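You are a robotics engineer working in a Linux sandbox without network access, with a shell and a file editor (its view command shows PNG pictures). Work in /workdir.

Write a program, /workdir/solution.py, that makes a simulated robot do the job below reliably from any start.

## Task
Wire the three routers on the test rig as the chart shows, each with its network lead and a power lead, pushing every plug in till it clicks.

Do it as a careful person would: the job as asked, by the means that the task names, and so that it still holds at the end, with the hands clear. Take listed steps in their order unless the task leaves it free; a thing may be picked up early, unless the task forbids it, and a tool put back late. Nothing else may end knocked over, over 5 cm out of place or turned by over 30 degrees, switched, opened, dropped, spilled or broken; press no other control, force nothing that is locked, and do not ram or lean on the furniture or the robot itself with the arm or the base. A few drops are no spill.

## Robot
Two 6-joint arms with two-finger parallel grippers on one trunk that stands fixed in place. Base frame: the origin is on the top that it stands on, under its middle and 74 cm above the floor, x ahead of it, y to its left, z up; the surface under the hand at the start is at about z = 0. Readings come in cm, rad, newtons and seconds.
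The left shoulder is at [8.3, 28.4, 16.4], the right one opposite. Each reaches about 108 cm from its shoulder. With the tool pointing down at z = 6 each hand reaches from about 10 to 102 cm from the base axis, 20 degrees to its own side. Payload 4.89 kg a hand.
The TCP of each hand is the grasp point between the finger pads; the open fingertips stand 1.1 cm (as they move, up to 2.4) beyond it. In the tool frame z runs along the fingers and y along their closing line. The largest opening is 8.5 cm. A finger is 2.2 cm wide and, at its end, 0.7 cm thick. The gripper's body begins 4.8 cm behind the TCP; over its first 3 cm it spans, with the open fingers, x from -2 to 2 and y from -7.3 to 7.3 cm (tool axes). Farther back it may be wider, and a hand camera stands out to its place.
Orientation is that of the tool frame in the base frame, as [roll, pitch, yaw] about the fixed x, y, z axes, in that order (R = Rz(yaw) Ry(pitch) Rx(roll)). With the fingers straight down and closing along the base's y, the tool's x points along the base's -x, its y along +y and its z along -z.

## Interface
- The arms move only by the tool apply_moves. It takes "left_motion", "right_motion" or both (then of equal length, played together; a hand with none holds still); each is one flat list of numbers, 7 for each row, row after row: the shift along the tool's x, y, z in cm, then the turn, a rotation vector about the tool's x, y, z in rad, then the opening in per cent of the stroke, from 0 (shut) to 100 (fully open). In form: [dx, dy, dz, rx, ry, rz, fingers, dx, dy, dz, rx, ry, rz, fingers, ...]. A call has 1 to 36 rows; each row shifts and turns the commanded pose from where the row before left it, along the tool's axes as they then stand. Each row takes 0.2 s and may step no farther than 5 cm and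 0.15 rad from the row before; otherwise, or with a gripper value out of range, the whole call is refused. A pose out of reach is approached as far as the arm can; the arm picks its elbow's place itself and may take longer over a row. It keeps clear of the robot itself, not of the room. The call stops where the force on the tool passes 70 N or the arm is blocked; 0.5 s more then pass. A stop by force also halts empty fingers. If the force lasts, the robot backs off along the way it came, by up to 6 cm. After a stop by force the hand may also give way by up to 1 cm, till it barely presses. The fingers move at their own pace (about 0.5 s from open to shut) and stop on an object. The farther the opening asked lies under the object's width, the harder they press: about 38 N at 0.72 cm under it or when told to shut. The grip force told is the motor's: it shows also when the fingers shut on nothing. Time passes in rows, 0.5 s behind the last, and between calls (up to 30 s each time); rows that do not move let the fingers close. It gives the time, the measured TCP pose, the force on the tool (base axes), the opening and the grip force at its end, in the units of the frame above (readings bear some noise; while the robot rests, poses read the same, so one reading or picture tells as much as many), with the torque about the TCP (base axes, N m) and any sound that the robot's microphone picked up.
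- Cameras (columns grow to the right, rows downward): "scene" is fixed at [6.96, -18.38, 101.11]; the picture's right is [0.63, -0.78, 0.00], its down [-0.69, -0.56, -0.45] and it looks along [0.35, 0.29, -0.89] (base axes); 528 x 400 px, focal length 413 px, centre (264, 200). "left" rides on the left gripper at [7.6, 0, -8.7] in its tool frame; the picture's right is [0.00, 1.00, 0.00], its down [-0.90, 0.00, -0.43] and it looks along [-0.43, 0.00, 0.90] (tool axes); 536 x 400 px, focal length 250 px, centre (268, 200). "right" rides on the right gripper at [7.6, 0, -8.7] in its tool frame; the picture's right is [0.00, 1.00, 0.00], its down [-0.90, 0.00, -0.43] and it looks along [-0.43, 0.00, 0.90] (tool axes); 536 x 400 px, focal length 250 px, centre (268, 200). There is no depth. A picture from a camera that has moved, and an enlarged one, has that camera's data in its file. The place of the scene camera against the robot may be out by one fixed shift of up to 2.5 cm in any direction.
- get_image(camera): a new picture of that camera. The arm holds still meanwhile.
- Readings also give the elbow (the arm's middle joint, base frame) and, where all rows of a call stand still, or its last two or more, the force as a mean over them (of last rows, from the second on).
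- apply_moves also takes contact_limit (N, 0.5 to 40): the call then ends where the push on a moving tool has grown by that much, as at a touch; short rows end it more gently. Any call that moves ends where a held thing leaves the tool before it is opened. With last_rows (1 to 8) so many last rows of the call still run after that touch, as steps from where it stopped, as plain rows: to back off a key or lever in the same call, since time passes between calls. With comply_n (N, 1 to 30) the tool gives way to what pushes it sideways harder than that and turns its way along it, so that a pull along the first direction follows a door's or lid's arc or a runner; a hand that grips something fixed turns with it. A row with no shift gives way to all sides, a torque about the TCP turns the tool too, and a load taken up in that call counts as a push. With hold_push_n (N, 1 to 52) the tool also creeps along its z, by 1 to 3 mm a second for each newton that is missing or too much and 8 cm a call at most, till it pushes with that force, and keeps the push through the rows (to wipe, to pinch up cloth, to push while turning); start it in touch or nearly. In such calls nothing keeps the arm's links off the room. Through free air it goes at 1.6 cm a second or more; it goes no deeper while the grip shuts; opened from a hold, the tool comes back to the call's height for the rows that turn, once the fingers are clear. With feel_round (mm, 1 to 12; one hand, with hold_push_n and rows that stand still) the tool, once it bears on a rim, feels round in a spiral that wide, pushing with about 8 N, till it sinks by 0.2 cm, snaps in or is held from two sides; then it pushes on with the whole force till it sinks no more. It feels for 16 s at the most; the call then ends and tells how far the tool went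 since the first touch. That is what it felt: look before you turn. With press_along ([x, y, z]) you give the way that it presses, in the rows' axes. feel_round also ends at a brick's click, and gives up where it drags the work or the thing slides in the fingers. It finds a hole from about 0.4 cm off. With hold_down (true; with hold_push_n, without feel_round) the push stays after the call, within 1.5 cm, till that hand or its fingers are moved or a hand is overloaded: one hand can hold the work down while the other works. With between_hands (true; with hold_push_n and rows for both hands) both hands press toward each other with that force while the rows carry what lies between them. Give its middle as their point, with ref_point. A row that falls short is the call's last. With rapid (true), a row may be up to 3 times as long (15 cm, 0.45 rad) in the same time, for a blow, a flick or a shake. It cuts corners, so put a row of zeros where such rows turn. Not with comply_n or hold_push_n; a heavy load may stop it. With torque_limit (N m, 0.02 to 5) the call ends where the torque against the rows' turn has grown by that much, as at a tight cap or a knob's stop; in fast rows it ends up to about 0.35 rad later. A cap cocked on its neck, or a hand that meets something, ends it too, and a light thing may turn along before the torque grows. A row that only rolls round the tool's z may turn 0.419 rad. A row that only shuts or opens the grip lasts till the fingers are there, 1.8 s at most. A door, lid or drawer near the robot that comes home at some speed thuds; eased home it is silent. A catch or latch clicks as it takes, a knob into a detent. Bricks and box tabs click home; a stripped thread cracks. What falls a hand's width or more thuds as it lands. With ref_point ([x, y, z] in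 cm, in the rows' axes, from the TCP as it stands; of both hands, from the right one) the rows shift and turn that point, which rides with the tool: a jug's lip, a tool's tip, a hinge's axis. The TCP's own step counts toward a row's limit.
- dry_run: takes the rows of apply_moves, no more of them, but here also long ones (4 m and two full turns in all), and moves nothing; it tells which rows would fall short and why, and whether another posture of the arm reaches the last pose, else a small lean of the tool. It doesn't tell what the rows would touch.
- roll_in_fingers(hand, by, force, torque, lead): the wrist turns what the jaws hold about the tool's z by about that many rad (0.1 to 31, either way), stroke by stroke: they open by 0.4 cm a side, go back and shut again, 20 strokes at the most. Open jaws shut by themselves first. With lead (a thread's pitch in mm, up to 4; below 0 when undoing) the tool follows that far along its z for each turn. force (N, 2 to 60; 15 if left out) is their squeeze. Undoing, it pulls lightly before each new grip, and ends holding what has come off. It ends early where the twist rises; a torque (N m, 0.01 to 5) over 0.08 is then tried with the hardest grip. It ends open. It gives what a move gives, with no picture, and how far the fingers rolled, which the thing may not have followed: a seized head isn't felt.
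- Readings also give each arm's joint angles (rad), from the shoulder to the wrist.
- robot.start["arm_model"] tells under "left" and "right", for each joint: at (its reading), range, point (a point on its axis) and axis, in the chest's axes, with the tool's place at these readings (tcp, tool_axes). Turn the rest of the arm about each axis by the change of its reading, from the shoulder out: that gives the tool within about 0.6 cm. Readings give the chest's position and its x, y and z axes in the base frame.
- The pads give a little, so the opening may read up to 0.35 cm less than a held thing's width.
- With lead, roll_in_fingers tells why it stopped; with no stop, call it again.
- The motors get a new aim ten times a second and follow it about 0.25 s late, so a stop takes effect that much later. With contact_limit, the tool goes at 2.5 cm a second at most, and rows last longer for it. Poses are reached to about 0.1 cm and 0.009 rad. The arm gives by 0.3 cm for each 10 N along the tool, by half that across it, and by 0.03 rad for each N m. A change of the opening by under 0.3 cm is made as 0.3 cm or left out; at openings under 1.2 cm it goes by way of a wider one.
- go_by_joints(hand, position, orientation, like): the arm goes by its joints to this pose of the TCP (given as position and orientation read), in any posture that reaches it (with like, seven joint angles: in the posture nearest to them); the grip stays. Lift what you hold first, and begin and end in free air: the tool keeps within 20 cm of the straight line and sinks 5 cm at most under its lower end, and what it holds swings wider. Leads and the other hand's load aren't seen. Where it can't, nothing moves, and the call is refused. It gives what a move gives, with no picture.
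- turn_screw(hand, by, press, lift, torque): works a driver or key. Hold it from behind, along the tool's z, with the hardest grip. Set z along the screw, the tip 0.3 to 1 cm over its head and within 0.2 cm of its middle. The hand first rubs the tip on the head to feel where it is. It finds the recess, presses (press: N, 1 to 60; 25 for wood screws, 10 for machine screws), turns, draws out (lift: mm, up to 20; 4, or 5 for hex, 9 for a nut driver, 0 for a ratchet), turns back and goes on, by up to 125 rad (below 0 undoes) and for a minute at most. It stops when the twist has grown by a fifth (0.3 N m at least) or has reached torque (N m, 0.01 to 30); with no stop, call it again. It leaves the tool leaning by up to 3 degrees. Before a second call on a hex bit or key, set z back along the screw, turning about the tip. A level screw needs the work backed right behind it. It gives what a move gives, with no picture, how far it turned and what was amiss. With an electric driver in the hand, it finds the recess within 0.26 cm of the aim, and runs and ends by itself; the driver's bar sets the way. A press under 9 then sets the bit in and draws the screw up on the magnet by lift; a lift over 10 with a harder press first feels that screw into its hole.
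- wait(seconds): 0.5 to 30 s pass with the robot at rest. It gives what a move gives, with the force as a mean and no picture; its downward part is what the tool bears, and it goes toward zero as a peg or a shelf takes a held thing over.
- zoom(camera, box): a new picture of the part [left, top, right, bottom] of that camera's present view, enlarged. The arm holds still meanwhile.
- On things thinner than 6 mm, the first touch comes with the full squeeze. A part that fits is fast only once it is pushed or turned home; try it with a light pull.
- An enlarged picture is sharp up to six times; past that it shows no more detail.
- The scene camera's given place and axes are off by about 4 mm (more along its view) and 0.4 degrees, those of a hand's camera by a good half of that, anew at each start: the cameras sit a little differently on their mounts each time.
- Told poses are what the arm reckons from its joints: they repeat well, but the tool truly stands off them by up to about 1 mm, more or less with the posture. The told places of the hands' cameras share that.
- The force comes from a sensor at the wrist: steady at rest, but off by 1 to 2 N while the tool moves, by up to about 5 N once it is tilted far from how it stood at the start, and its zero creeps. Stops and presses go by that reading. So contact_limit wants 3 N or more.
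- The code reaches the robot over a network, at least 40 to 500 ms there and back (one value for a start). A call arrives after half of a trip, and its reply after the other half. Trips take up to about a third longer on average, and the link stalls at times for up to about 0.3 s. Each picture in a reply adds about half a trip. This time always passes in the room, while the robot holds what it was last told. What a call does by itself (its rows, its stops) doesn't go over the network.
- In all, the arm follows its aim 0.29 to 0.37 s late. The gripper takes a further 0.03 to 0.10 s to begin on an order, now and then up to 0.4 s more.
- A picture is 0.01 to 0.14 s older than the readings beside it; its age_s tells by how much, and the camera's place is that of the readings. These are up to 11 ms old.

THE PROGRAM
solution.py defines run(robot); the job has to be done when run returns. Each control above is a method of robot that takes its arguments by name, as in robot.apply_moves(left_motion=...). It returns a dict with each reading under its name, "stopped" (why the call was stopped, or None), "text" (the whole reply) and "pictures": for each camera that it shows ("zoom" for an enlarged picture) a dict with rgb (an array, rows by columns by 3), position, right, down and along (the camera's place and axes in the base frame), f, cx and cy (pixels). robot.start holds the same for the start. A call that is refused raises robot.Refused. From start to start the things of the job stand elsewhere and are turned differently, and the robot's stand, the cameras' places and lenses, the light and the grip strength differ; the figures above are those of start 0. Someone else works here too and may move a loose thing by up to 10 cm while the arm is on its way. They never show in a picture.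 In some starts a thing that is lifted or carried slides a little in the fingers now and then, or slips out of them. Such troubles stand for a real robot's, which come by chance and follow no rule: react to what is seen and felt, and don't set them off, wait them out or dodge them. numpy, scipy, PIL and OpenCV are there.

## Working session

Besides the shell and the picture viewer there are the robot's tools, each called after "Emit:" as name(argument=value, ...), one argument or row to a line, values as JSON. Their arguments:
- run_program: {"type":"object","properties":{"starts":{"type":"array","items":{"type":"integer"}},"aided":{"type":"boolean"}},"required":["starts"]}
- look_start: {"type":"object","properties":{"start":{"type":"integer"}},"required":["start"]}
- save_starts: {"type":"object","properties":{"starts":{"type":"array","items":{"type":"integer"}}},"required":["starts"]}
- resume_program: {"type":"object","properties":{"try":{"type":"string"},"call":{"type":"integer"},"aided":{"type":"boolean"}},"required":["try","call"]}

Start 0 reads:
clock: 0.0
left_position: [57.52, 36.98, 36.15]
left_orientation: [-3.141, 0.0, 3.141]
left_contact_force: [0.0, 0.0, 0.0]
left_wrist_torque: [0.0, 0.0, 0.0]
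left_gripper_width: 8.52
left_grip_force: 0.0
left_joint angles: [-0.164, 0.019, 0.0, 1.515, 1.534, 1.571, -0.164]
left_elbow: [6.89, 41.41, 58.89]
right_position: [54.73, -12.43, 28.1]
right_orientation: [3.141, 0.001, -3.142]
right_contact_force: [0.0, 0.0, 0.0]
right_wrist_torque: [0.0, 0.0, 0.0]
right_gripper_width: 8.52
right_grip_force: 0.0
right_joint angles: [0.309, 0.159, 0.0, 1.569, 1.726, 1.571, 0.309]
right_elbow: [12.19, -39.3, 58.4]
chest position: [0.0, -0.0, 16.4]
chest axes: [[1.0, 0.0, 0.0], [0.0, 1.0, 0.0], [0.0, 0.0, 1.0]]
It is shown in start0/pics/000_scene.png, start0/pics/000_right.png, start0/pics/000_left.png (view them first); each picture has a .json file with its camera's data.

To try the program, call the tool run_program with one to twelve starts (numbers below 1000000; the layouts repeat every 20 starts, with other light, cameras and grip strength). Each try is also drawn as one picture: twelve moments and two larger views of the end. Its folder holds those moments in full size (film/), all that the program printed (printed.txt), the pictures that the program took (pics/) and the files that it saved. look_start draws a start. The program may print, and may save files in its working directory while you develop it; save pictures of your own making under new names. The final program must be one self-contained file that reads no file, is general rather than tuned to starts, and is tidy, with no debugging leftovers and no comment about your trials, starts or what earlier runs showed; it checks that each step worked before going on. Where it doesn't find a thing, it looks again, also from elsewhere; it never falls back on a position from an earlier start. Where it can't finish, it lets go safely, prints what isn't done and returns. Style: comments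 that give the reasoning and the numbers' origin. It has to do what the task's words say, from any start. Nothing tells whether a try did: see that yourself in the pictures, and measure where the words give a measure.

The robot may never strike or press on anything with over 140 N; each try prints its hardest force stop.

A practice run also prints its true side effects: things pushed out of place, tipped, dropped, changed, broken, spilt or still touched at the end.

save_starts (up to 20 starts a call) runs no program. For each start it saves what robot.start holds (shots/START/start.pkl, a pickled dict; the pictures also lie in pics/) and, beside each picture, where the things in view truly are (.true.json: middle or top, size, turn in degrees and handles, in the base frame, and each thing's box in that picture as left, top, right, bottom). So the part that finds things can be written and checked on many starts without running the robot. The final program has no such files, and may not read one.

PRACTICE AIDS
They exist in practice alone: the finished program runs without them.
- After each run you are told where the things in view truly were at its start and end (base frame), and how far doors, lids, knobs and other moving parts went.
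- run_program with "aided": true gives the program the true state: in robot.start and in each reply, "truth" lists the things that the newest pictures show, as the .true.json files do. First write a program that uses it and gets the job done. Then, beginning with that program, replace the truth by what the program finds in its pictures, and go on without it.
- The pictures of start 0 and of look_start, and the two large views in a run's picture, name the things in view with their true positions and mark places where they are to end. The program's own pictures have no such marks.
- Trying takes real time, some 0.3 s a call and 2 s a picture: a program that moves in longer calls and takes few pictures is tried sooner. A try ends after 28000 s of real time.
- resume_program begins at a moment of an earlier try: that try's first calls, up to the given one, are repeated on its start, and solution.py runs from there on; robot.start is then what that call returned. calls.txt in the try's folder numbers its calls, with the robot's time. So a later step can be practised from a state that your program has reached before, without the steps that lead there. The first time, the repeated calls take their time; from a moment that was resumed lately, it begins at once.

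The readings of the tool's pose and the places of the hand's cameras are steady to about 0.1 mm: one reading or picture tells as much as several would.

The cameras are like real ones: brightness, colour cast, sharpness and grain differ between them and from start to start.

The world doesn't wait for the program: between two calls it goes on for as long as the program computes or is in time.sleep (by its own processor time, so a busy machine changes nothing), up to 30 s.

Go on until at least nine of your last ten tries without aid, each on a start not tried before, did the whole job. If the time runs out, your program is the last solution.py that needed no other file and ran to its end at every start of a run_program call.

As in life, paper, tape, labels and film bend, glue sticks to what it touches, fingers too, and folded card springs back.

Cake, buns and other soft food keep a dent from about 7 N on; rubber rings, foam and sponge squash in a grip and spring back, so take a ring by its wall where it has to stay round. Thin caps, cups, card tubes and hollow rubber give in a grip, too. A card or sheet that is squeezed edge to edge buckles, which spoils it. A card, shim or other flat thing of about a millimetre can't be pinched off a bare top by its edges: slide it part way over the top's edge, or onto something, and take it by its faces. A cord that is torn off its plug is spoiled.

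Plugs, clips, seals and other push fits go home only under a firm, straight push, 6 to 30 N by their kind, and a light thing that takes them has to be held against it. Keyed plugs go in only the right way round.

```bash
cd /workdir; ls -laR . | head -50; cat start0/pics/*.json | head -300; nproc; free -g; python3 -c "import sys, numpy, scipy, cv2, PIL; print(sys.version, numpy.__version__, scipy.__version__, cv2.__version__)"
```

```text
.:
total 16
drwxr-xr-x  4 agent agent 4096 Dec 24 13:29 .
drwxr-xr-x 22 root  root  4096 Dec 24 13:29 ..
drwxr-xr-x  2 agent agent 4096 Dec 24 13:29 pics
drwxr-xr-x  3 agent agent 4096 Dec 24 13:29 start0

./pics:
total 8
drwxr-xr-x 2 agent agent 4096 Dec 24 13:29 .
drwxr-xr-x 4 agent agent 4096 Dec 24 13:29 ..

./start0:
total 12
drwxr-xr-x 3 agent agent 4096 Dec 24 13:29 .
drwxr-xr-x 4 agent agent 4096 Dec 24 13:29 ..
drwxr-xr-x 2 agent agent 4096 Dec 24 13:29 pics

./start0/pics:
total 844
drwxr-xr-x 2 agent agent   4096 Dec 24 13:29 .
drwxr-xr-x 3 agent agent   4096 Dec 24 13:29 ..
-rw-r--r-- 1 agent agent    191 Jan  1  1970 000_left.json
-rw-r--r-- 1 agent agent 238953 Jan  1  1970 000_left.png
-rw-r--r-- 1 agent agent    191 Jan  1  1970 000_right.json
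-rw-r--r-- 1 agent agent 260583 Jan  1  1970 000_right.png
-rw-r--r-- 1 agent agent    196 Jan  1  1970 000_scene.json
-rw-r--r-- 1 agent agent 339115 Jan  1  1970 000_scene.png
{"position": [49.98, 36.95, 44.84], "right": [0.0013, 1.0, 0.0012], "down": [0.9026, -0.0016, 0.4306], "along": [0.4306, 0.0005, -0.9026], "f": 249.7, "cx": 268.0, "cy": 200.0, "age_s": 0.02}{"position": [47.16, -12.45, 36.75], "right": [0.0006, 1.0, 0.0009], "down": [0.903, -0.0009, 0.4296], "along": [0.4296, 0.0006, -0.903], "f": 249.7, "cx": 268.0, "cy": 200.0, "age_s": 0.021}{"position": [6.96, -18.38, 101.11], "right": [0.6302, -0.7765, 0.0], "down": [-0.6916, -0.5613, -0.4545], "along": [0.3529, 0.2864, -0.8908], "f": 412.7, "cx": 264.0, "cy": 200.0, "age_s": 0.038}2
               total        used        free      shared  buff/cache   available
Mem:               3           0           3           0           0           3
Swap:              0           0           0
3.13.15 (main, Aug  5 2026, 12:25:43) [GCC 15.3.0] 2.3.5 1.16.1 4.12.0
```

View /workdir/start0/pics/000_scene.png

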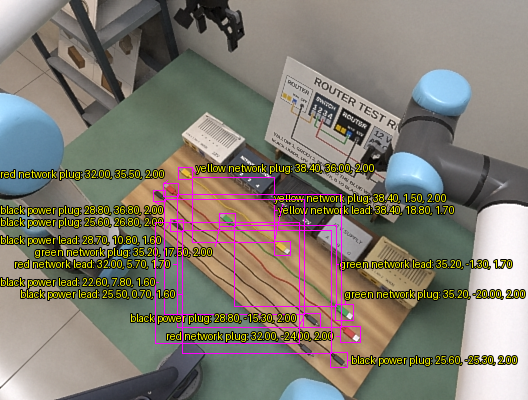

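View /workdir/start0/pics/000_right.png

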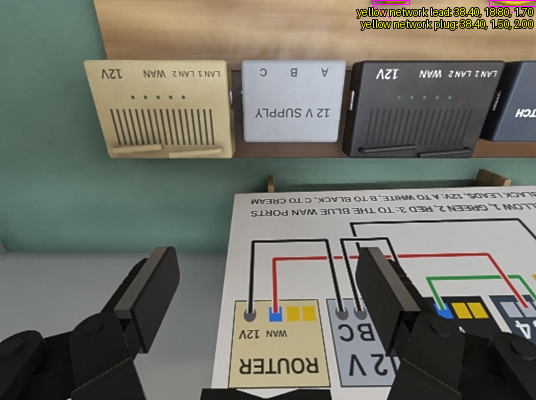

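View /workdir/start0/pics/000_left.png

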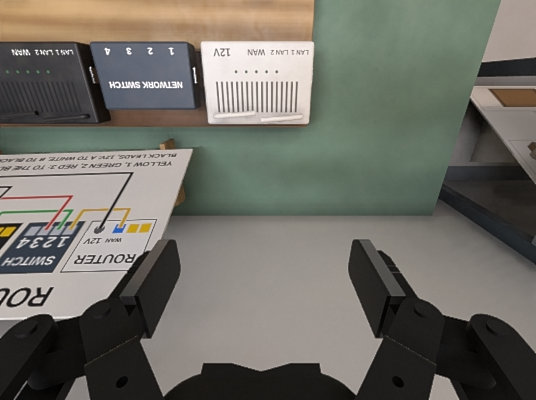

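Emit:
save_starts(
  starts=[0,1,2,3,4,5,6,7,8,9,10,11,12,13,14,15,16,17,18,19],
)

```text
shots/0: start.pkl, pics/000_scene.true.json, pics/000_right.true.json, pics/000_left.true.json
shots/1: start.pkl, pics/000_scene.true.json, pics/000_right.true.json, pics/000_left.true.json
shots/2: start.pkl, pics/000_scene.true.json, pics/000_right.true.json, pics/000_left.true.json
shots/3: start.pkl, pics/000_scene.true.json, pics/000_right.true.json, pics/000_left.true.json
shots/4: start.pkl, pics/000_scene.true.json, pics/000_right.true.json, pics/000_left.true.json
shots/5: start.pkl, pics/000_scene.true.json, pics/000_right.true.json, pics/000_left.true.json
shots/6: start.pkl, pics/000_scene.true.json, pics/000_right.true.json, pics/000_left.true.json
shots/7: start.pkl, pics/000_scene.true.json, pics/000_right.true.json, pics/000_left.true.json
shots/8: start.pkl, pics/000_scene.true.json, pics/000_right.true.json, pics/000_left.true.json
shots/9: start.pkl, pics/000_scene.true.json, pics/000_right.true.json, pics/000_left.true.json
shots/10: start.pkl, pics/000_scene.true.json, pics/000_right.true.json, pics/000_left.true.json
shots/11: start.pkl, pics/000_scene.true.json, pics/000_right.true.json, pics/000_left.true.json
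shots/12: start.pkl, pics/000_scene.true.json, pics/000_right.true.json, pics/000_left.true.json
shots/13: start.pkl, pics/000_scene.true.json, pics/000_right.true.json, pics/000_left.true.json
shots/14: start.pkl, pics/000_scene.true.json, pics/000_right.true.json, pics/000_left.true.json
shots/15: start.pkl, pics/000_scene.true.json, pics/000_right.true.json, pics/000_left.true.json
shots/16: start.pkl, pics/000_scene.true.json, pics/000_right.true.json, pics/000_left.true.json
shots/17: start.pkl, pics/000_scene.true.json, pics/000_right.true.json, pics/000_left.true.json
shots/18: start.pkl, pics/000_scene.true.json, pics/000_right.true.json, pics/000_left.true.json
shots/19: start.pkl, pics/000_scene.true.json, pics/000_right.true.json, pics/000_left.true.json
```

Emit:
look_start(
  start=1,
)

```text
clock: 0.0
left_position: [55.49, 26.99, 30.35]
left_orientation: [3.141, 0.0, -3.142]
left_contact_force: [0.0, 0.0, 0.0]
left_wrist_torque: [0.0, 0.0, 0.0]
left_gripper_width: 8.52
left_grip_force: 0.0
left_joint angles: [0.031, 0.023, 0.0, 1.66, 1.682, 1.571, 0.031]
left_elbow: [7.0, 41.3, 58.91]
right_position: [50.86, -23.73, 36.54]
right_orientation: [3.141, 0.0, 3.141]
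right_contact_force: [0.0, 0.0, 0.0]
right_wrist_torque: [0.0, 0.0, 0.0]
right_gripper_width: 8.52
right_grip_force: 0.0
right_joint angles: [0.106, -0.061, 0.0, 1.583, 1.522, 1.571, 0.106]
right_elbow: [3.29, -41.6, 58.8]
chest position: [-0.01, -0.01, 16.4]
chest axes: [[1.0, 0.0, 0.0], [0.0, 1.0, 0.0], [0.0, 0.0, 1.0]]
pictures: runs/002_start1/pics/000_scene.png, runs/002_start1/pics/000_right.png, runs/002_start1/pics/000_left.png
```

```bash
cd /workdir; ls -R shots/0 runs; cat shots/0/pics/000_scene.true.json; echo; python3 -c "
import pickle
d=pickle.load(open('shots/0/start.pkl','rb'))
for k,v in d.items():
    if k=='pictures':
        print(k,{c:{kk:(vv.shape if kk=='rgb' else vv) for kk,vv in p.items()} for c,p in v.items()})
    else: print(k,repr(v))
"
```

```text
runs:
002_start1

runs/002_start1:
pics

runs/002_start1/pics:
000_left.json
000_left.png
000_right.json
000_right.png
000_scene.json
000_scene.png

shots/0:
pics
start.pkl

shots/0/pics:
000_left.json
000_left.png
000_left.true.json
000_right.json
000_right.png
000_right.true.json
000_scene.json
000_scene.png
000_scene.true.json
{"time_s": 0.0, "things": [{"name": "yellow network lead", "centre": [38.4, 18.8, 1.7], "corners": [[38.4, 33.8, 2.0], [38.4, 3.7, 2.0], [38.4, 3.7, 2.0], [38.4, 33.8, 2.0]], "top_z": 2.0, "box": [192, 177, 274, 242]}, {"name": "yellow network plug", "centre": [38.4, 36.0, 2.0], "size": [1.5, 1.2, 4.9], "yaw": 0.0, "tilt": 90, "foot_top_z": [1.4, 2.6], "box": [178, 167, 192, 179]}, {"name": "yellow network plug", "centre": [38.4, 1.5, 2.0], "size": [1.5, 1.2, 4.9], "yaw": -180.0, "tilt": 90, "foot_top_z": [1.4, 2.6], "box": [274, 241, 290, 255]}, {"name": "green network lead", "centre": [35.2, -1.3, 1.7], "corners": [[35.2, 15.3, 2.0], [35.2, -17.8, 2.0], [35.2, -17.8,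 2.0], [35.2, 15.3, 2.0]], "top_z": 2.0, "box": [234, 225, 336, 306]}, {"name": "green network plug", "centre": [35.2, 17.5, 2.0], "size": [1.5, 1.2, 4.9], "yaw": 0.0, "tilt": 90, "foot_top_z": [1.4, 2.6], "box": [219, 213, 235, 226]}, {"name": "green network plug", "centre": [35.2, -20.0, 2.0], "size": [1.5, 1.2, 4.9], "yaw": -180.0, "tilt": 90, "foot_top_z": [1.4, 2.6], "box": [335, 304, 353, 320]}, {"name": "red network lead", "centre": [32.0, 5.7, 1.7], "corners": [[32.0, 33.3, 2.0], [32.0, -21.8, 2.0], [32.0, -21.8, 2.0], [32.0, 33.3, 2.0]], "top_z": 2.0, "box": [177, 194, 341, 327]}, {"name": "red network plug", "centre": [32.0, 35.5, 2.0], "size": [1.5, 1.2, 4.9], "yaw": 0.0, "tilt": 90, "foot_top_z": [1.4, 2.6], "box": [163, 183, 178, 196]}, {"name": "red network plug", "centre": [32.0, -24.0, 2.0], "size": [1.5, 1.2, 4.9], "yaw": -180.0, "tilt": 90, "foot_top_z": [1.4, 2.6], "box": [340, 326, 360, 342]}, {"name": "black power lead", "centre": [28.7, 10.8, 1.6], "corners": [[28.8, 34.8, 2.0], [28.8, -13.3, 2.0], [28.8, -13.3, 2.0], [28.8, 34.8, 2.0]], "top_z": 2.0, "box": [164, 199, 304, 314]}, {"name": "black power plug", "centre": [28.8, 36.8, 2.0], "size": [1.2, 1.2, 4.6], "yaw": 0.0, "tilt": 90, "foot_top_z": [1.4, 2.6], "box": [153, 190, 165, 201]}, {"name": "black power plug", "centre": [28.8, -15.3, 2.0], "size": [1.2, 1.2, 4.6], "yaw": 180.0, "tilt": 90, "foot_top_z": [1.4, 2.6], "box": [303, 313, 320, 327]}, {"name": "black power lead", "centre": [25.5, 0.7, 1.6], "corners": [[25.6, 24.8, 2.0], [25.6, -23.3, 2.0], [25.6, -23.3, 2.0], [25.6, 24.8, 2.0]], "top_z": 2.0, "box": [182, 230, 331, 353]}, {"name": "black power plug", "centre": [25.6, 26.8, 2.0], "size": [1.2, 1.2, 4.6], "yaw": 0.0, "tilt": 90, "foot_top_z": [1.4, 2.6], "box": [170, 219, 183, 231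]}, {"name": "black power plug", "centre": [25.6, -25.3, 2.0], "size": [1.2, 1.2, 4.6], "yaw": 180.0, "tilt": 90, "foot_top_z": [1.4, 2.6], "box": [330, 352, 347, 367]}, {"name": "black power lead", "centre": [22.6, 7.8, 1.6], "corners": [[22.6, 31.8, 2.0], [22.6, -16.3, 2.0], [22.6, -16.3, 2.0], [22.6, 31.8, 2.0]], "top_z": 2.0, "box": [155, 222, 299, 343]}]}
stopped None
text 'clock: 0.0\nleft_position: [57.52, 36.98, 36.15]\nleft_orientation: [-3.141, 0.0, 3.141]\nleft_contact_force: [0.0, 0.0, 0.0]\nleft_wrist_torque: [0.0, 0.0, 0.0]\nleft_gripper_width: 8.52\nleft_grip_force: 0.0\nleft_joint angles: [-0.164, 0.019, 0.0, 1.515, 1.534, 1.571, -0.164]\nleft_elbow: [6.89, 41.41, 58.89]\nright_position: [54.73, -12.43, 28.1]\nright_orientation: [3.141, 0.001, -3.142]\nright_contact_force: [0.0, 0.0, 0.0]\nright_wrist_torque: [0.0, 0.0, 0.0]\nright_gripper_width: 8.52\nright_grip_force: 0.0\nright_joint angles: [0.309, 0.159, 0.0, 1.569, 1.726, 1.571, 0.309]\nright_elbow: [12.19, -39.3, 58.4]\nchest position: [0.0, -0.0, 16.4]\nchest axes: [[1.0, 0.0, 0.0], [0.0, 1.0, 0.0], [0.0, 0.0, 1.0]]'
clock 0.0
left_position [57.52, 36.98, 36.15]
left_orientation [-3.141, 0.0, 3.141]
left_contact_force [0.0, 0.0, 0.0]
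left_wrist_torque [0.0, 0.0, 0.0]
left_gripper_width 8.52
left_grip_force 0.0
left_joint angles [-0.164, 0.019, 0.0, 1.515, 1.534, 1.571, -0.164]
left_elbow [6.89, 41.41, 58.89]
right_position [54.73, -12.43, 28.1]
right_orientation [3.141, 0.001, -3.142]
right_contact_force [0.0, 0.0, 0.0]
right_wrist_torque [0.0, 0.0, 0.0]
right_gripper_width 8.52
right_grip_force 0.0
right_joint angles [0.309, 0.159, 0.0, 1.569, 1.726, 1.571, 0.309]
right_elbow [12.19, -39.3, 58.4]
chest position [0.0, -0.0, 16.4]
chest axes [[1.0, 0.0, 0.0], [0.0, 1.0, 0.0], [0.0, 0.0, 1.0]]
pictures {'scene': {'position': array([  6.96, -18.38, 101.11]), 'right': array([ 0.6302, -0.7765,  0.    ]), 'down': array([-0.6916, -0.5613, -0.4545]), 'along': array([ 0.3529,  0.2864, -0.8908]), 'f': 412.7, 'cx': 264.0, 'cy': 200.0, 'age_s': 0.038, 'rgb': (400, 528, 3)}, 'right': {'position': array([ 47.16, -12.45,  36.75]), 'right': array([6.e-04, 1.e+00, 9.e-04]), 'down': array([ 9.030e-01, -9.000e-04,  4.296e-01]), 'along': array([ 4.296e-01,  6.000e-04, -9.030e-01]), 'f': 249.7, 'cx': 268.0, 'cy': 200.0, 'age_s': 0.021, 'rgb': (400, 536, 3)}, 'left': {'position': array([49.98, 36.95, 44.84]), 'right': array([0.0013, 1.    , 0.0012]), 'down': array([ 0.9026, -0.0016,  0.4306]), 'along': array([ 4.306e-01,  5.000e-04, -9.026e-01]), 'f': 249.7, 'cx': 268.0, 'cy': 200.0, 'age_s': 0.02, 'rgb': (400, 536, 3)}}
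arm_model {'left': {'at': [-0.16441, 0.01902, 0.0, 1.51495, 1.53432, 1.57097, -0.16476], 'range': [[-2.96706, 2.96706], [-1.65806, 1.95477], [0.0, 0.0], [0.03491, 2.86234], [-1.15192, 4.76475], [-2.96706, 2.96706], [-3.05433, 3.05433]], 'point': [[6.0, 42.0, 0.0], [8.26, 28.39, 0.0], [8.26, 28.39, 0.0], [6.91, 41.44, 42.5], [45.56, 47.85, 43.94], [47.63, 35.32, 43.94], [57.5, 36.96, 33.95]], 'axis': [[0.0, 0.0, -1.0], [-0.1637, 0.9865, 0.0], [0.0, 0.0, 0.0], [-0.1637, 0.9865, 0.0], [0.1637, -0.9865, 0.0], [0.9865, 0.1637, 0.0004], [-0.0004, -0.0002, 1.0]], 'slides': [False, False, False, False, False, False, False], 'tcp': [57.51, 36.97, 19.74], 'tool_axes': [[-1.0, 0.0004, -0.0004], [0.0004, 1.0, 0.0002], [0.0004, 0.0002, -1.0]]}, 'right': {'at': [0.30823, 0.15795, 0.0, 1.56888, 1.72665, 1.57062, 0.30823], 'range': [[-2.96706, 2.96706], [-1.65806, 1.95477], [0.0, 0.0], [0.03491, 2.86234], [-1.15192, 4.76475], [-2.96706, 2.96706], [-3.05433, 3.05433]], 'point': [[6.0, -42.0, 0.0], [1.81, -28.85, 0.0], [1.81, -28.85, 0.0], [12.16, -39.3, 41.97], [49.06, -27.55, 35.88], [45.2, -15.45, 35.88], [54.73, -12.42, 25.88]], 'axis': [[0.0, 0.0, 1.0], [-0.3035, 0.9528, 0.0], [0.0, 0.0, 0.0], [-0.3035, 0.9528, 0.0], [0.3035, -0.9528, 0.0], [-0.9528, -0.3035, 0.0002], [-0.0003, 0.0001, -1.0]], 'slides': [False, False, False, False, False, False, False], 'tcp': [54.73, -12.42, 11.68], 'tool_axes': [[-1.0, 0.0, 0.0003], [0.0, 1.0, 0.0001], [-0.0003, 0.0001, -1.0]]}}
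```

View /workdir/runs/002_start1/pics/000_scene.png

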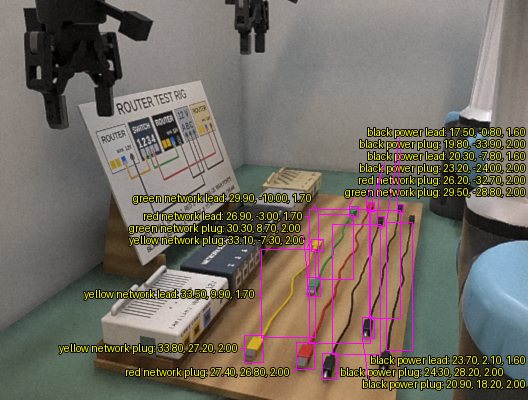

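```bash
cd /workdir; mkdir -p view; cat > sheet.py <<'E'
import pickle, numpy as np, cv2
from PIL import Image
for cam in ['scene','left','right']:
  for part in range(2):
    ims=[]
    for s in range(part*10,part*10+10):
        d=pickle.load(open(f'shots/{s}/start.pkl','rb'))
        p=d['pictures'][cam]
        im=np.zeros((410,560,3),np.uint8); r=p['rgb'][:410,:560]; im[:r.shape[0],:r.shape[1]]=r
        cv2.putText(im,str(s),(5,25),0,0.9,(255,0,0),2)
        ims.append(im)
        if cam=='scene': print(s,p['rgb'].shape,p['position'],p['f'],d['pictures']['left']['rgb'].shape,d['pictures']['left']['f'],d['pictures']['right']['f'],d['left_position'],d['right_position'],d['chest position'])
    ims+= [np.zeros_like(ims[0])]*2
    sh=np.vstack([np.hstack(ims[i*3:i*3+3]) for i in range(4)])
    Image.fromarray(sh).save(f'view/sheet_{cam}{part}.png')
E
python3 sheet.py; python3 - <<'E'
import json,glob
for s in range(20):
    T={}
    for c in ['scene','left','right']:
        for t in json.load(open(f'/workdir/shots/{s}/pics/000_{c}.true.json'))['things']:
            T[(t['name'],tuple(t['centre']))]=t
    print(s,[(k[0].replace(' network','').replace(' power',''),k[1],t.get('yaw')) for k,t in T.items() if 'lead' not in k[0]])
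E
```

```text
0 (400, 528, 3) [  6.96 -18.38 101.11] 412.7 (400, 536, 3) 249.7 249.7 [57.52, 36.98, 36.15] [54.73, -12.43, 28.1] [0.0, -0.0, 16.4]
1 (400, 528, 3) [16.59 80.35 38.38] 518.3 (400, 536, 3) 249.7 249.7 [55.49, 26.99, 30.35] [50.86, -23.73, 36.54] [-0.01, -0.01, 16.4]
2 (400, 528, 3) [ 7.83 70.71 63.56] 503.8 (400, 536, 3) 249.7 249.7 [52.77, 19.08, 31.91] [63.48, -36.73, 31.86] [0.0, -0.0, 16.38]
3 (400, 528, 3) [  7.98   6.03 101.5 ] 395.0 (400, 536, 3) 249.7 249.7 [60.88, 21.63, 27.75] [53.89, -27.82, 30.51] [-0.01, -0.01, 16.41]
4 (400, 528, 3) [ 11.49  11.93 105.94] 394.2 (400, 536, 3) 249.7 249.7 [60.55, 28.29, 31.68] [63.0, -32.31, 34.83] [-0.0, -0.0, 16.39]
5 (400, 528, 3) [  8.5  -25.53  97.77] 405.3 (400, 536, 3) 249.7 249.7 [53.28, 17.57, 34.99] [51.27, -22.77, 36.06] [-0.01, 0.01, 16.4]
6 (400, 528, 3) [ 17.81 -12.04 101.52] 445.6 (400, 536, 3) 249.7 249.7 [56.0, 3.69, 36.03] [47.94, -40.36, 29.23] [0.01, 0.01, 16.4]
7 (400, 528, 3) [-1.01 93.24 84.  ] 549.5 (400, 536, 3) 249.7 249.7 [53.85, 26.99, 27.86] [53.21, -17.89, 35.68] [0.01, 0.0, 16.4]
8 (400, 528, 3) [10.28 69.25 31.31] 515.5 (400, 536, 3) 249.7 249.7 [54.77, 12.21, 33.19] [47.62, -29.68, 33.27] [-0.02, 0.01, 16.4]
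9 (400, 528, 3) [-1.46 -5.41 99.38] 472.0 (400, 536, 3) 249.7 249.7 [54.13, 36.28, 26.77] [54.19, -14.54, 27.8] [-0.02, -0.02, 16.41]
10 (400, 528, 3) [  5.27 -26.09 103.87] 403.0 (400, 536, 3) 249.7 249.7 [61.12, 26.62, 32.27] [51.38, -22.59, 33.29] [0.01, -0.03, 16.4]
11 (400, 528, 3) [ 15.8   -9.41 101.68] 377.6 (400, 536, 3) 249.7 249.7 [53.85, 15.82, 36.52] [52.18, -20.7, 31.09] [-0.02, -0.01, 16.4]
12 (400, 528, 3) [12.79 74.71 62.85] 406.5 (400, 536, 3) 249.7 249.7 [64.5, 29.5, 30.26] [51.79, -21.47, 30.71] [0.01, 0.01, 16.38]
13 (400, 528, 3) [16.92 62.5  43.49] 458.3 (400, 536, 3) 249.7 249.7 [55.87, 5.27, 33.26] [17.78, -64.59, 34.94] [-0.0, -0.01, 16.41]
14 (400, 528, 3) [  7.24 -31.74 100.3 ] 383.9 (400, 536, 3) 249.7 249.7 [60.83, 22.49, 33.75] [50.61, -24.35, 35.42] [-0.03, -0.0, 16.41]
15 (400, 528, 3) [  6.86 -29.34 104.15] 394.8 (400, 536, 3) 249.7 249.7 [64.15, 29.23, 27.32] [51.37, -22.61, 33.82] [0.01, 0.01, 16.38]
16 (400, 528, 3) [ 3.54  5.41 99.37] 410.4 (400, 536, 3) 249.7 249.7 [52.77, 19.06, 32.16] [54.97, -32.55, 26.2] [-0.0, -0.0, 16.4]
17 (400, 528, 3) [21.64 65.64 62.33] 513.0 (400, 536, 3) 249.7 249.7 [54.26, 14.19, 27.29] [55.51, -28.11, 30.17] [0.01, -0.0, 16.4]
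18 (400, 528, 3) [-0.39 94.93 35.22] 456.6 (400, 536, 3) 249.7 249.7 [55.97, 48.69, 34.49] [55.8, -5.54, 33.33] [0.0, -0.0, 16.4]
19 (400, 528, 3) [  8.96  -0.3  102.86] 407.5 (400, 536, 3) 249.7 249.7 [63.25, 19.81, 30.38] [57.58, -24.3, 26.11] [-0.0, -0.0, 16.4]
0 [('yellow plug', (38.4, 36.0, 2.0), 0.0), ('yellow plug', (38.4, 1.5, 2.0), -180.0), ('green plug', (35.2, 17.5, 2.0), 0.0), ('green plug', (35.2, -20.0, 2.0), -180.0), ('red plug', (32.0, 35.5, 2.0), 0.0), ('red plug', (32.0, -24.0, 2.0), -180.0), ('black plug', (28.8, 36.8, 2.0), 0.0), ('black plug', (28.8, -15.3, 2.0), 180.0), ('black plug', (25.6, 26.8, 2.0), 0.0), ('black plug', (25.6, -25.3, 2.0), 180.0)]
1 [('yellow plug', (33.8, 27.2, 2.0), -1.0), ('yellow plug', (33.1, -7.3, 2.0), 179.0), ('green plug', (30.3, 8.7, 2.0), -1.0), ('green plug', (29.5, -28.8, 2.0), 179.0), ('red plug', (27.4, 26.8, 2.0), -1.0), ('red plug', (26.2, -32.7, 2.0), 179.0), ('black plug', (24.3, 28.2, 2.0), -1.0), ('black plug', (23.2, -24.0, 2.0), 179.0), ('black plug', (20.9, 18.2, 2.0), -1.0), ('black plug', (19.8, -33.9, 2.0), 179.0)]
2 [('yellow plug', (33.4, 26.0, 2.0), 0.0), ('yellow plug', (33.4, -8.5, 2.0), -180.0), ('green plug', (30.2, 7.5, 2.0), 0.0), ('green plug', (30.2, -30.0, 2.0), -180.0), ('red plug', (27.0, 25.5, 2.0), 0.0), ('red plug', (27.0, -34.0, 2.0), -180.0), ('black plug', (23.8, 26.8, 2.0), 0.0), ('black plug', (23.8, -25.3, 2.0), -180.0), ('black plug', (20.6, 16.8, 2.0), 0.0), ('black plug', (20.6, -35.3, 2.0), -180.0)]
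3 [('yellow plug', (32.4, 26.8, 2.0), 1.0), ('yellow plug', (32.8, -7.7, 2.0), -179.0), ('green plug', (29.4, 8.2, 2.0), 1.0), ('green plug', (29.9, -29.3, 2.0), -179.0), ('red plug', (26.0, 26.2, 2.0), 1.0), ('red plug', (26.7, -33.3, 2.0), -179.0), ('black plug', (22.8, 27.5, 2.0), 1.0), ('black plug', (23.4, -24.7, 2.0), -179.0), ('black plug', (19.7, 17.4, 2.0), 1.0), ('black plug', (20.3, -34.7, 2.0), -179.0)]
4 [('yellow plug', (33.4, 26.0, 2.0), 0.0), ('yellow plug', (33.4, -8.5, 2.0), -180.0), ('green plug', (30.2, 7.5, 2.0), 0.0), ('green plug', (30.2, -30.0, 2.0), -180.0), ('red plug', (27.0, 25.5, 2.0), 0.0), ('red plug', (27.0, -34.0, 2.0), -180.0), ('black plug', (23.8, 26.8, 2.0), 0.0), ('black plug', (23.8, -25.3, 2.0), -180.0), ('black plug', (20.6, 16.8, 2.0), 0.0), ('black plug', (20.6, -35.3, 2.0), -180.0)]
5 [('yellow plug', (32.6, 28.3, 2.0), 1.0), ('yellow plug', (33.0, -6.2, 2.0), -179.0), ('green plug', (29.6, 9.8, 2.0), 1.0), ('green plug', (30.0, -27.7, 2.0), -179.0), ('red plug', (26.2, 27.8, 2.0), 1.0), ('red plug', (26.9, -31.7, 2.0), -179.0), ('black plug', (22.9, 29.0, 2.0), 1.0), ('black plug', (23.6, -23.1, 2.0), -179.0), ('black plug', (19.9, 19.0, 2.0), 1.0), ('black plug', (20.5, -33.1, 2.0), -179.0)]
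6 [('yellow plug', (38.4, 16.0, 2.0), 0.0), ('yellow plug', (38.4, -18.5, 2.0), -180.0), ('green plug', (35.2, -2.5, 2.0), 0.0), ('green plug', (35.2, -40.0, 2.0), -180.0), ('red plug', (32.0, 15.5, 2.0), 0.0), ('red plug', (32.0, -44.0, 2.0), -180.0), ('black plug', (28.8, 16.8, 2.0), 0.0), ('black plug', (28.8, -35.3, 2.0), -180.0), ('black plug', (25.6, 6.8, 2.0), 0.0), ('black plug', (25.6, -45.3, 2.0), -180.0)]
7 [('yellow plug', (38.4, 31.0, 2.0), 0.0), ('yellow plug', (38.4, -3.5, 2.0), -180.0), ('green plug', (35.2, 12.5, 2.0), 0.0), ('green plug', (35.2, -25.0, 2.0), -180.0), ('red plug', (32.0, 30.5, 2.0), 0.0), ('red plug', (32.0, -29.0, 2.0), -180.0), ('black plug', (28.8, 31.8, 2.0), 0.0), ('black plug', (28.8, -20.3, 2.0), 180.0), ('black plug', (25.6, 21.8, 2.0), 0.0), ('black plug', (25.6, -30.3, 2.0), 180.0)]
8 [('yellow plug', (38.8, 21.2, 2.0), -1.0), ('yellow plug', (38.1, -13.3, 2.0), 179.0), ('green plug', (35.2, 2.8, 2.0), -1.0), ('green plug', (34.5, -34.7, 2.0), 179.0), ('red plug', (32.4, 20.9, 2.0), -1.0), ('red plug', (31.2, -38.6, 2.0), 179.0), ('black plug', (29.2, 22.2, 2.0), -1.0), ('black plug', (28.2, -29.9, 2.0), 179.0), ('black plug', (25.8, 12.3, 2.0), -1.0), ('black plug', (24.7, -39.8, 2.0), 179.0)]
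9 [('yellow plug', (37.6, 31.8, 2.0), 0.0), ('yellow plug', (37.5, -2.7, 2.0), 180.0), ('green plug', (34.4, 13.3, 2.0), 0.0), ('green plug', (34.3, -24.2, 2.0), 180.0), ('red plug', (31.2, 31.3, 2.0), 0.0), ('red plug', (31.0, -28.2, 2.0), 180.0), ('black plug', (28.0, 32.7, 2.0), 0.0), ('black plug', (27.9, -19.5, 2.0), 180.0), ('black plug', (24.8, 22.7, 2.0), 0.0), ('black plug', (24.6, -29.5, 2.0), 180.0)]
10 [('yellow plug', (33.4, 26.0, 2.0), 0.0), ('yellow plug', (33.4, -8.5, 2.0), -180.0), ('green plug', (30.2, 7.5, 2.0), 0.0), ('green plug', (30.2, -30.0, 2.0), -180.0), ('red plug', (27.0, 25.5, 2.0), 0.0), ('red plug', (27.0, -34.0, 2.0), -180.0), ('black plug', (23.8, 26.8, 2.0), 0.0), ('black plug', (23.8, -25.3, 2.0), 180.0), ('black plug', (20.6, 16.8, 2.0), 0.0), ('black plug', (20.6, -35.3, 2.0), 180.0)]
11 [('yellow plug', (33.4, 26.0, 2.0), -1.0), ('yellow plug', (33.1, -8.5, 2.0), 179.0), ('green plug', (30.1, 7.5, 2.0), -1.0), ('green plug', (29.7, -30.0, 2.0), 179.0), ('red plug', (27.0, 25.6, 2.0), -1.0), ('red plug', (26.5, -34.0, 2.0), 179.0), ('black plug', (23.9, 26.9, 2.0), -1.0), ('black plug', (23.3, -25.2, 2.0), 179.0), ('black plug', (20.6, 16.9, 2.0), -1.0), ('black plug', (20.0, -35.2, 2.0), 179.0)]
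12 [('yellow plug', (33.4, 26.0, 2.0), 0.0), ('yellow plug', (33.4, -8.5, 2.0), -180.0), ('green plug', (30.2, 7.5, 2.0), 0.0), ('green plug', (30.2, -30.0, 2.0), -180.0), ('red plug', (27.0, 25.5, 2.0), 0.0), ('red plug', (27.0, -34.0, 2.0), -180.0), ('black plug', (23.8, 26.8, 2.0), 0.0), ('black plug', (23.8, -25.3, 2.0), 180.0), ('black plug', (20.6, 16.8, 2.0), 0.0), ('black plug', (20.6, -35.3, 2.0), 180.0)]
13 [('yellow plug', (32.9, 17.4, 2.0), 1.0), ('yellow plug', (33.2, -17.1, 2.0), -179.0), ('green plug', (29.8, -1.1, 2.0), 1.0), ('green plug', (30.2, -38.6, 2.0), -179.0), ('red plug', (26.5, 16.8, 2.0), 1.0), ('red plug', (27.0, -42.7, 2.0), -179.0), ('black plug', (23.3, 18.1, 2.0), 1.0), ('black plug', (23.7, -34.0, 2.0), -179.0), ('black plug', (20.1, 8.1, 2.0), 1.0), ('black plug', (20.6, -44.1, 2.0), -179.0)]
14 [('yellow plug', (33.4, 26.0, 2.0), 0.0), ('yellow plug', (33.4, -8.5, 2.0), -180.0), ('green plug', (30.2, 7.5, 2.0), 0.0), ('green plug', (30.2, -30.0, 2.0), -180.0), ('red plug', (27.0, 25.5, 2.0), 0.0), ('red plug', (27.0, -34.0, 2.0), -180.0), ('black plug', (23.8, 26.8, 2.0), 0.0), ('black plug', (23.8, -25.3, 2.0), 180.0), ('black plug', (20.6, 16.8, 2.0), 0.0), ('black plug', (20.6, -35.3, 2.0), 180.0)]
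15 [('yellow plug', (32.9, 26.8, 2.0), 0.0), ('yellow plug', (32.7, -7.7, 2.0), 180.0), ('green plug', (29.6, 8.3, 2.0), 0.0), ('green plug', (29.4, -29.2, 2.0), 180.0), ('red plug', (26.5, 26.3, 2.0), 0.0), ('red plug', (26.2, -33.2, 2.0), 180.0), ('black plug', (23.3, 27.7, 2.0), 0.0), ('black plug', (23.0, -24.5, 2.0), 180.0), ('black plug', (20.0, 17.7, 2.0), 0.0), ('black plug', (19.8, -34.5, 2.0), 180.0)]
16 [('yellow plug', (33.4, 26.0, 2.0), 0.0), ('yellow plug', (33.4, -8.5, 2.0), -180.0), ('green plug', (30.2, 7.5, 2.0), 0.0), ('green plug', (30.2, -30.0, 2.0), -180.0), ('red plug', (27.0, 25.5, 2.0), 0.0), ('red plug', (27.0, -34.0, 2.0), -180.0), ('black plug', (23.8, 26.8, 2.0), 0.0), ('black plug', (23.8, -25.3, 2.0), 180.0), ('black plug', (20.6, 16.8, 2.0), 0.0), ('black plug', (20.6, -35.3, 2.0), 180.0)]
17 [('yellow plug', (33.4, 26.0, 2.0), 0.0), ('yellow plug', (33.4, -8.5, 2.0), -180.0), ('green plug', (30.2, 7.5, 2.0), 0.0), ('green plug', (30.2, -30.0, 2.0), -180.0), ('red plug', (27.0, 25.5, 2.0), 0.0), ('red plug', (27.0, -34.0, 2.0), -180.0), ('black plug', (23.8, 26.8, 2.0), 0.0), ('black plug', (23.8, -25.3, 2.0), 180.0), ('black plug', (20.6, 16.8, 2.0), 0.0), ('black plug', (20.6, -35.3, 2.0), 180.0)]
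18 [('yellow plug', (37.8, 36.4, 2.0), 0.0), ('yellow plug', (37.8, 1.9, 2.0), -180.0), ('green plug', (34.6, 17.9, 2.0), 0.0), ('green plug', (34.6, -19.6, 2.0), -180.0), ('red plug', (31.4, 35.9, 2.0), 0.0), ('black plug', (28.2, 37.2, 2.0), 0.0), ('black plug', (25.0, 27.2, 2.0), 0.0), ('black plug', (22.0, 34.2, 2.0), 0.0), ('wiring chart', (64.9, 3.8, 14.8), -89.0), ('router test rig', (38.2, 6.2, 4.1), -90.0)]
19 [('yellow plug', (33.4, 26.0, 2.0), 0.0), ('yellow plug', (33.4, -8.5, 2.0), -180.0), ('green plug', (30.2, 7.5, 2.0), 0.0), ('green plug', (30.2, -30.0, 2.0), -180.0), ('red plug', (27.0, 25.5, 2.0), 0.0), ('red plug', (27.0, -34.0, 2.0), -180.0), ('black plug', (23.8, 26.8, 2.0), 0.0), ('black plug', (23.8, -25.3, 2.0), 180.0), ('black plug', (20.6, 16.8, 2.0), 0.0), ('black plug', (20.6, -35.3, 2.0), 180.0)]
```

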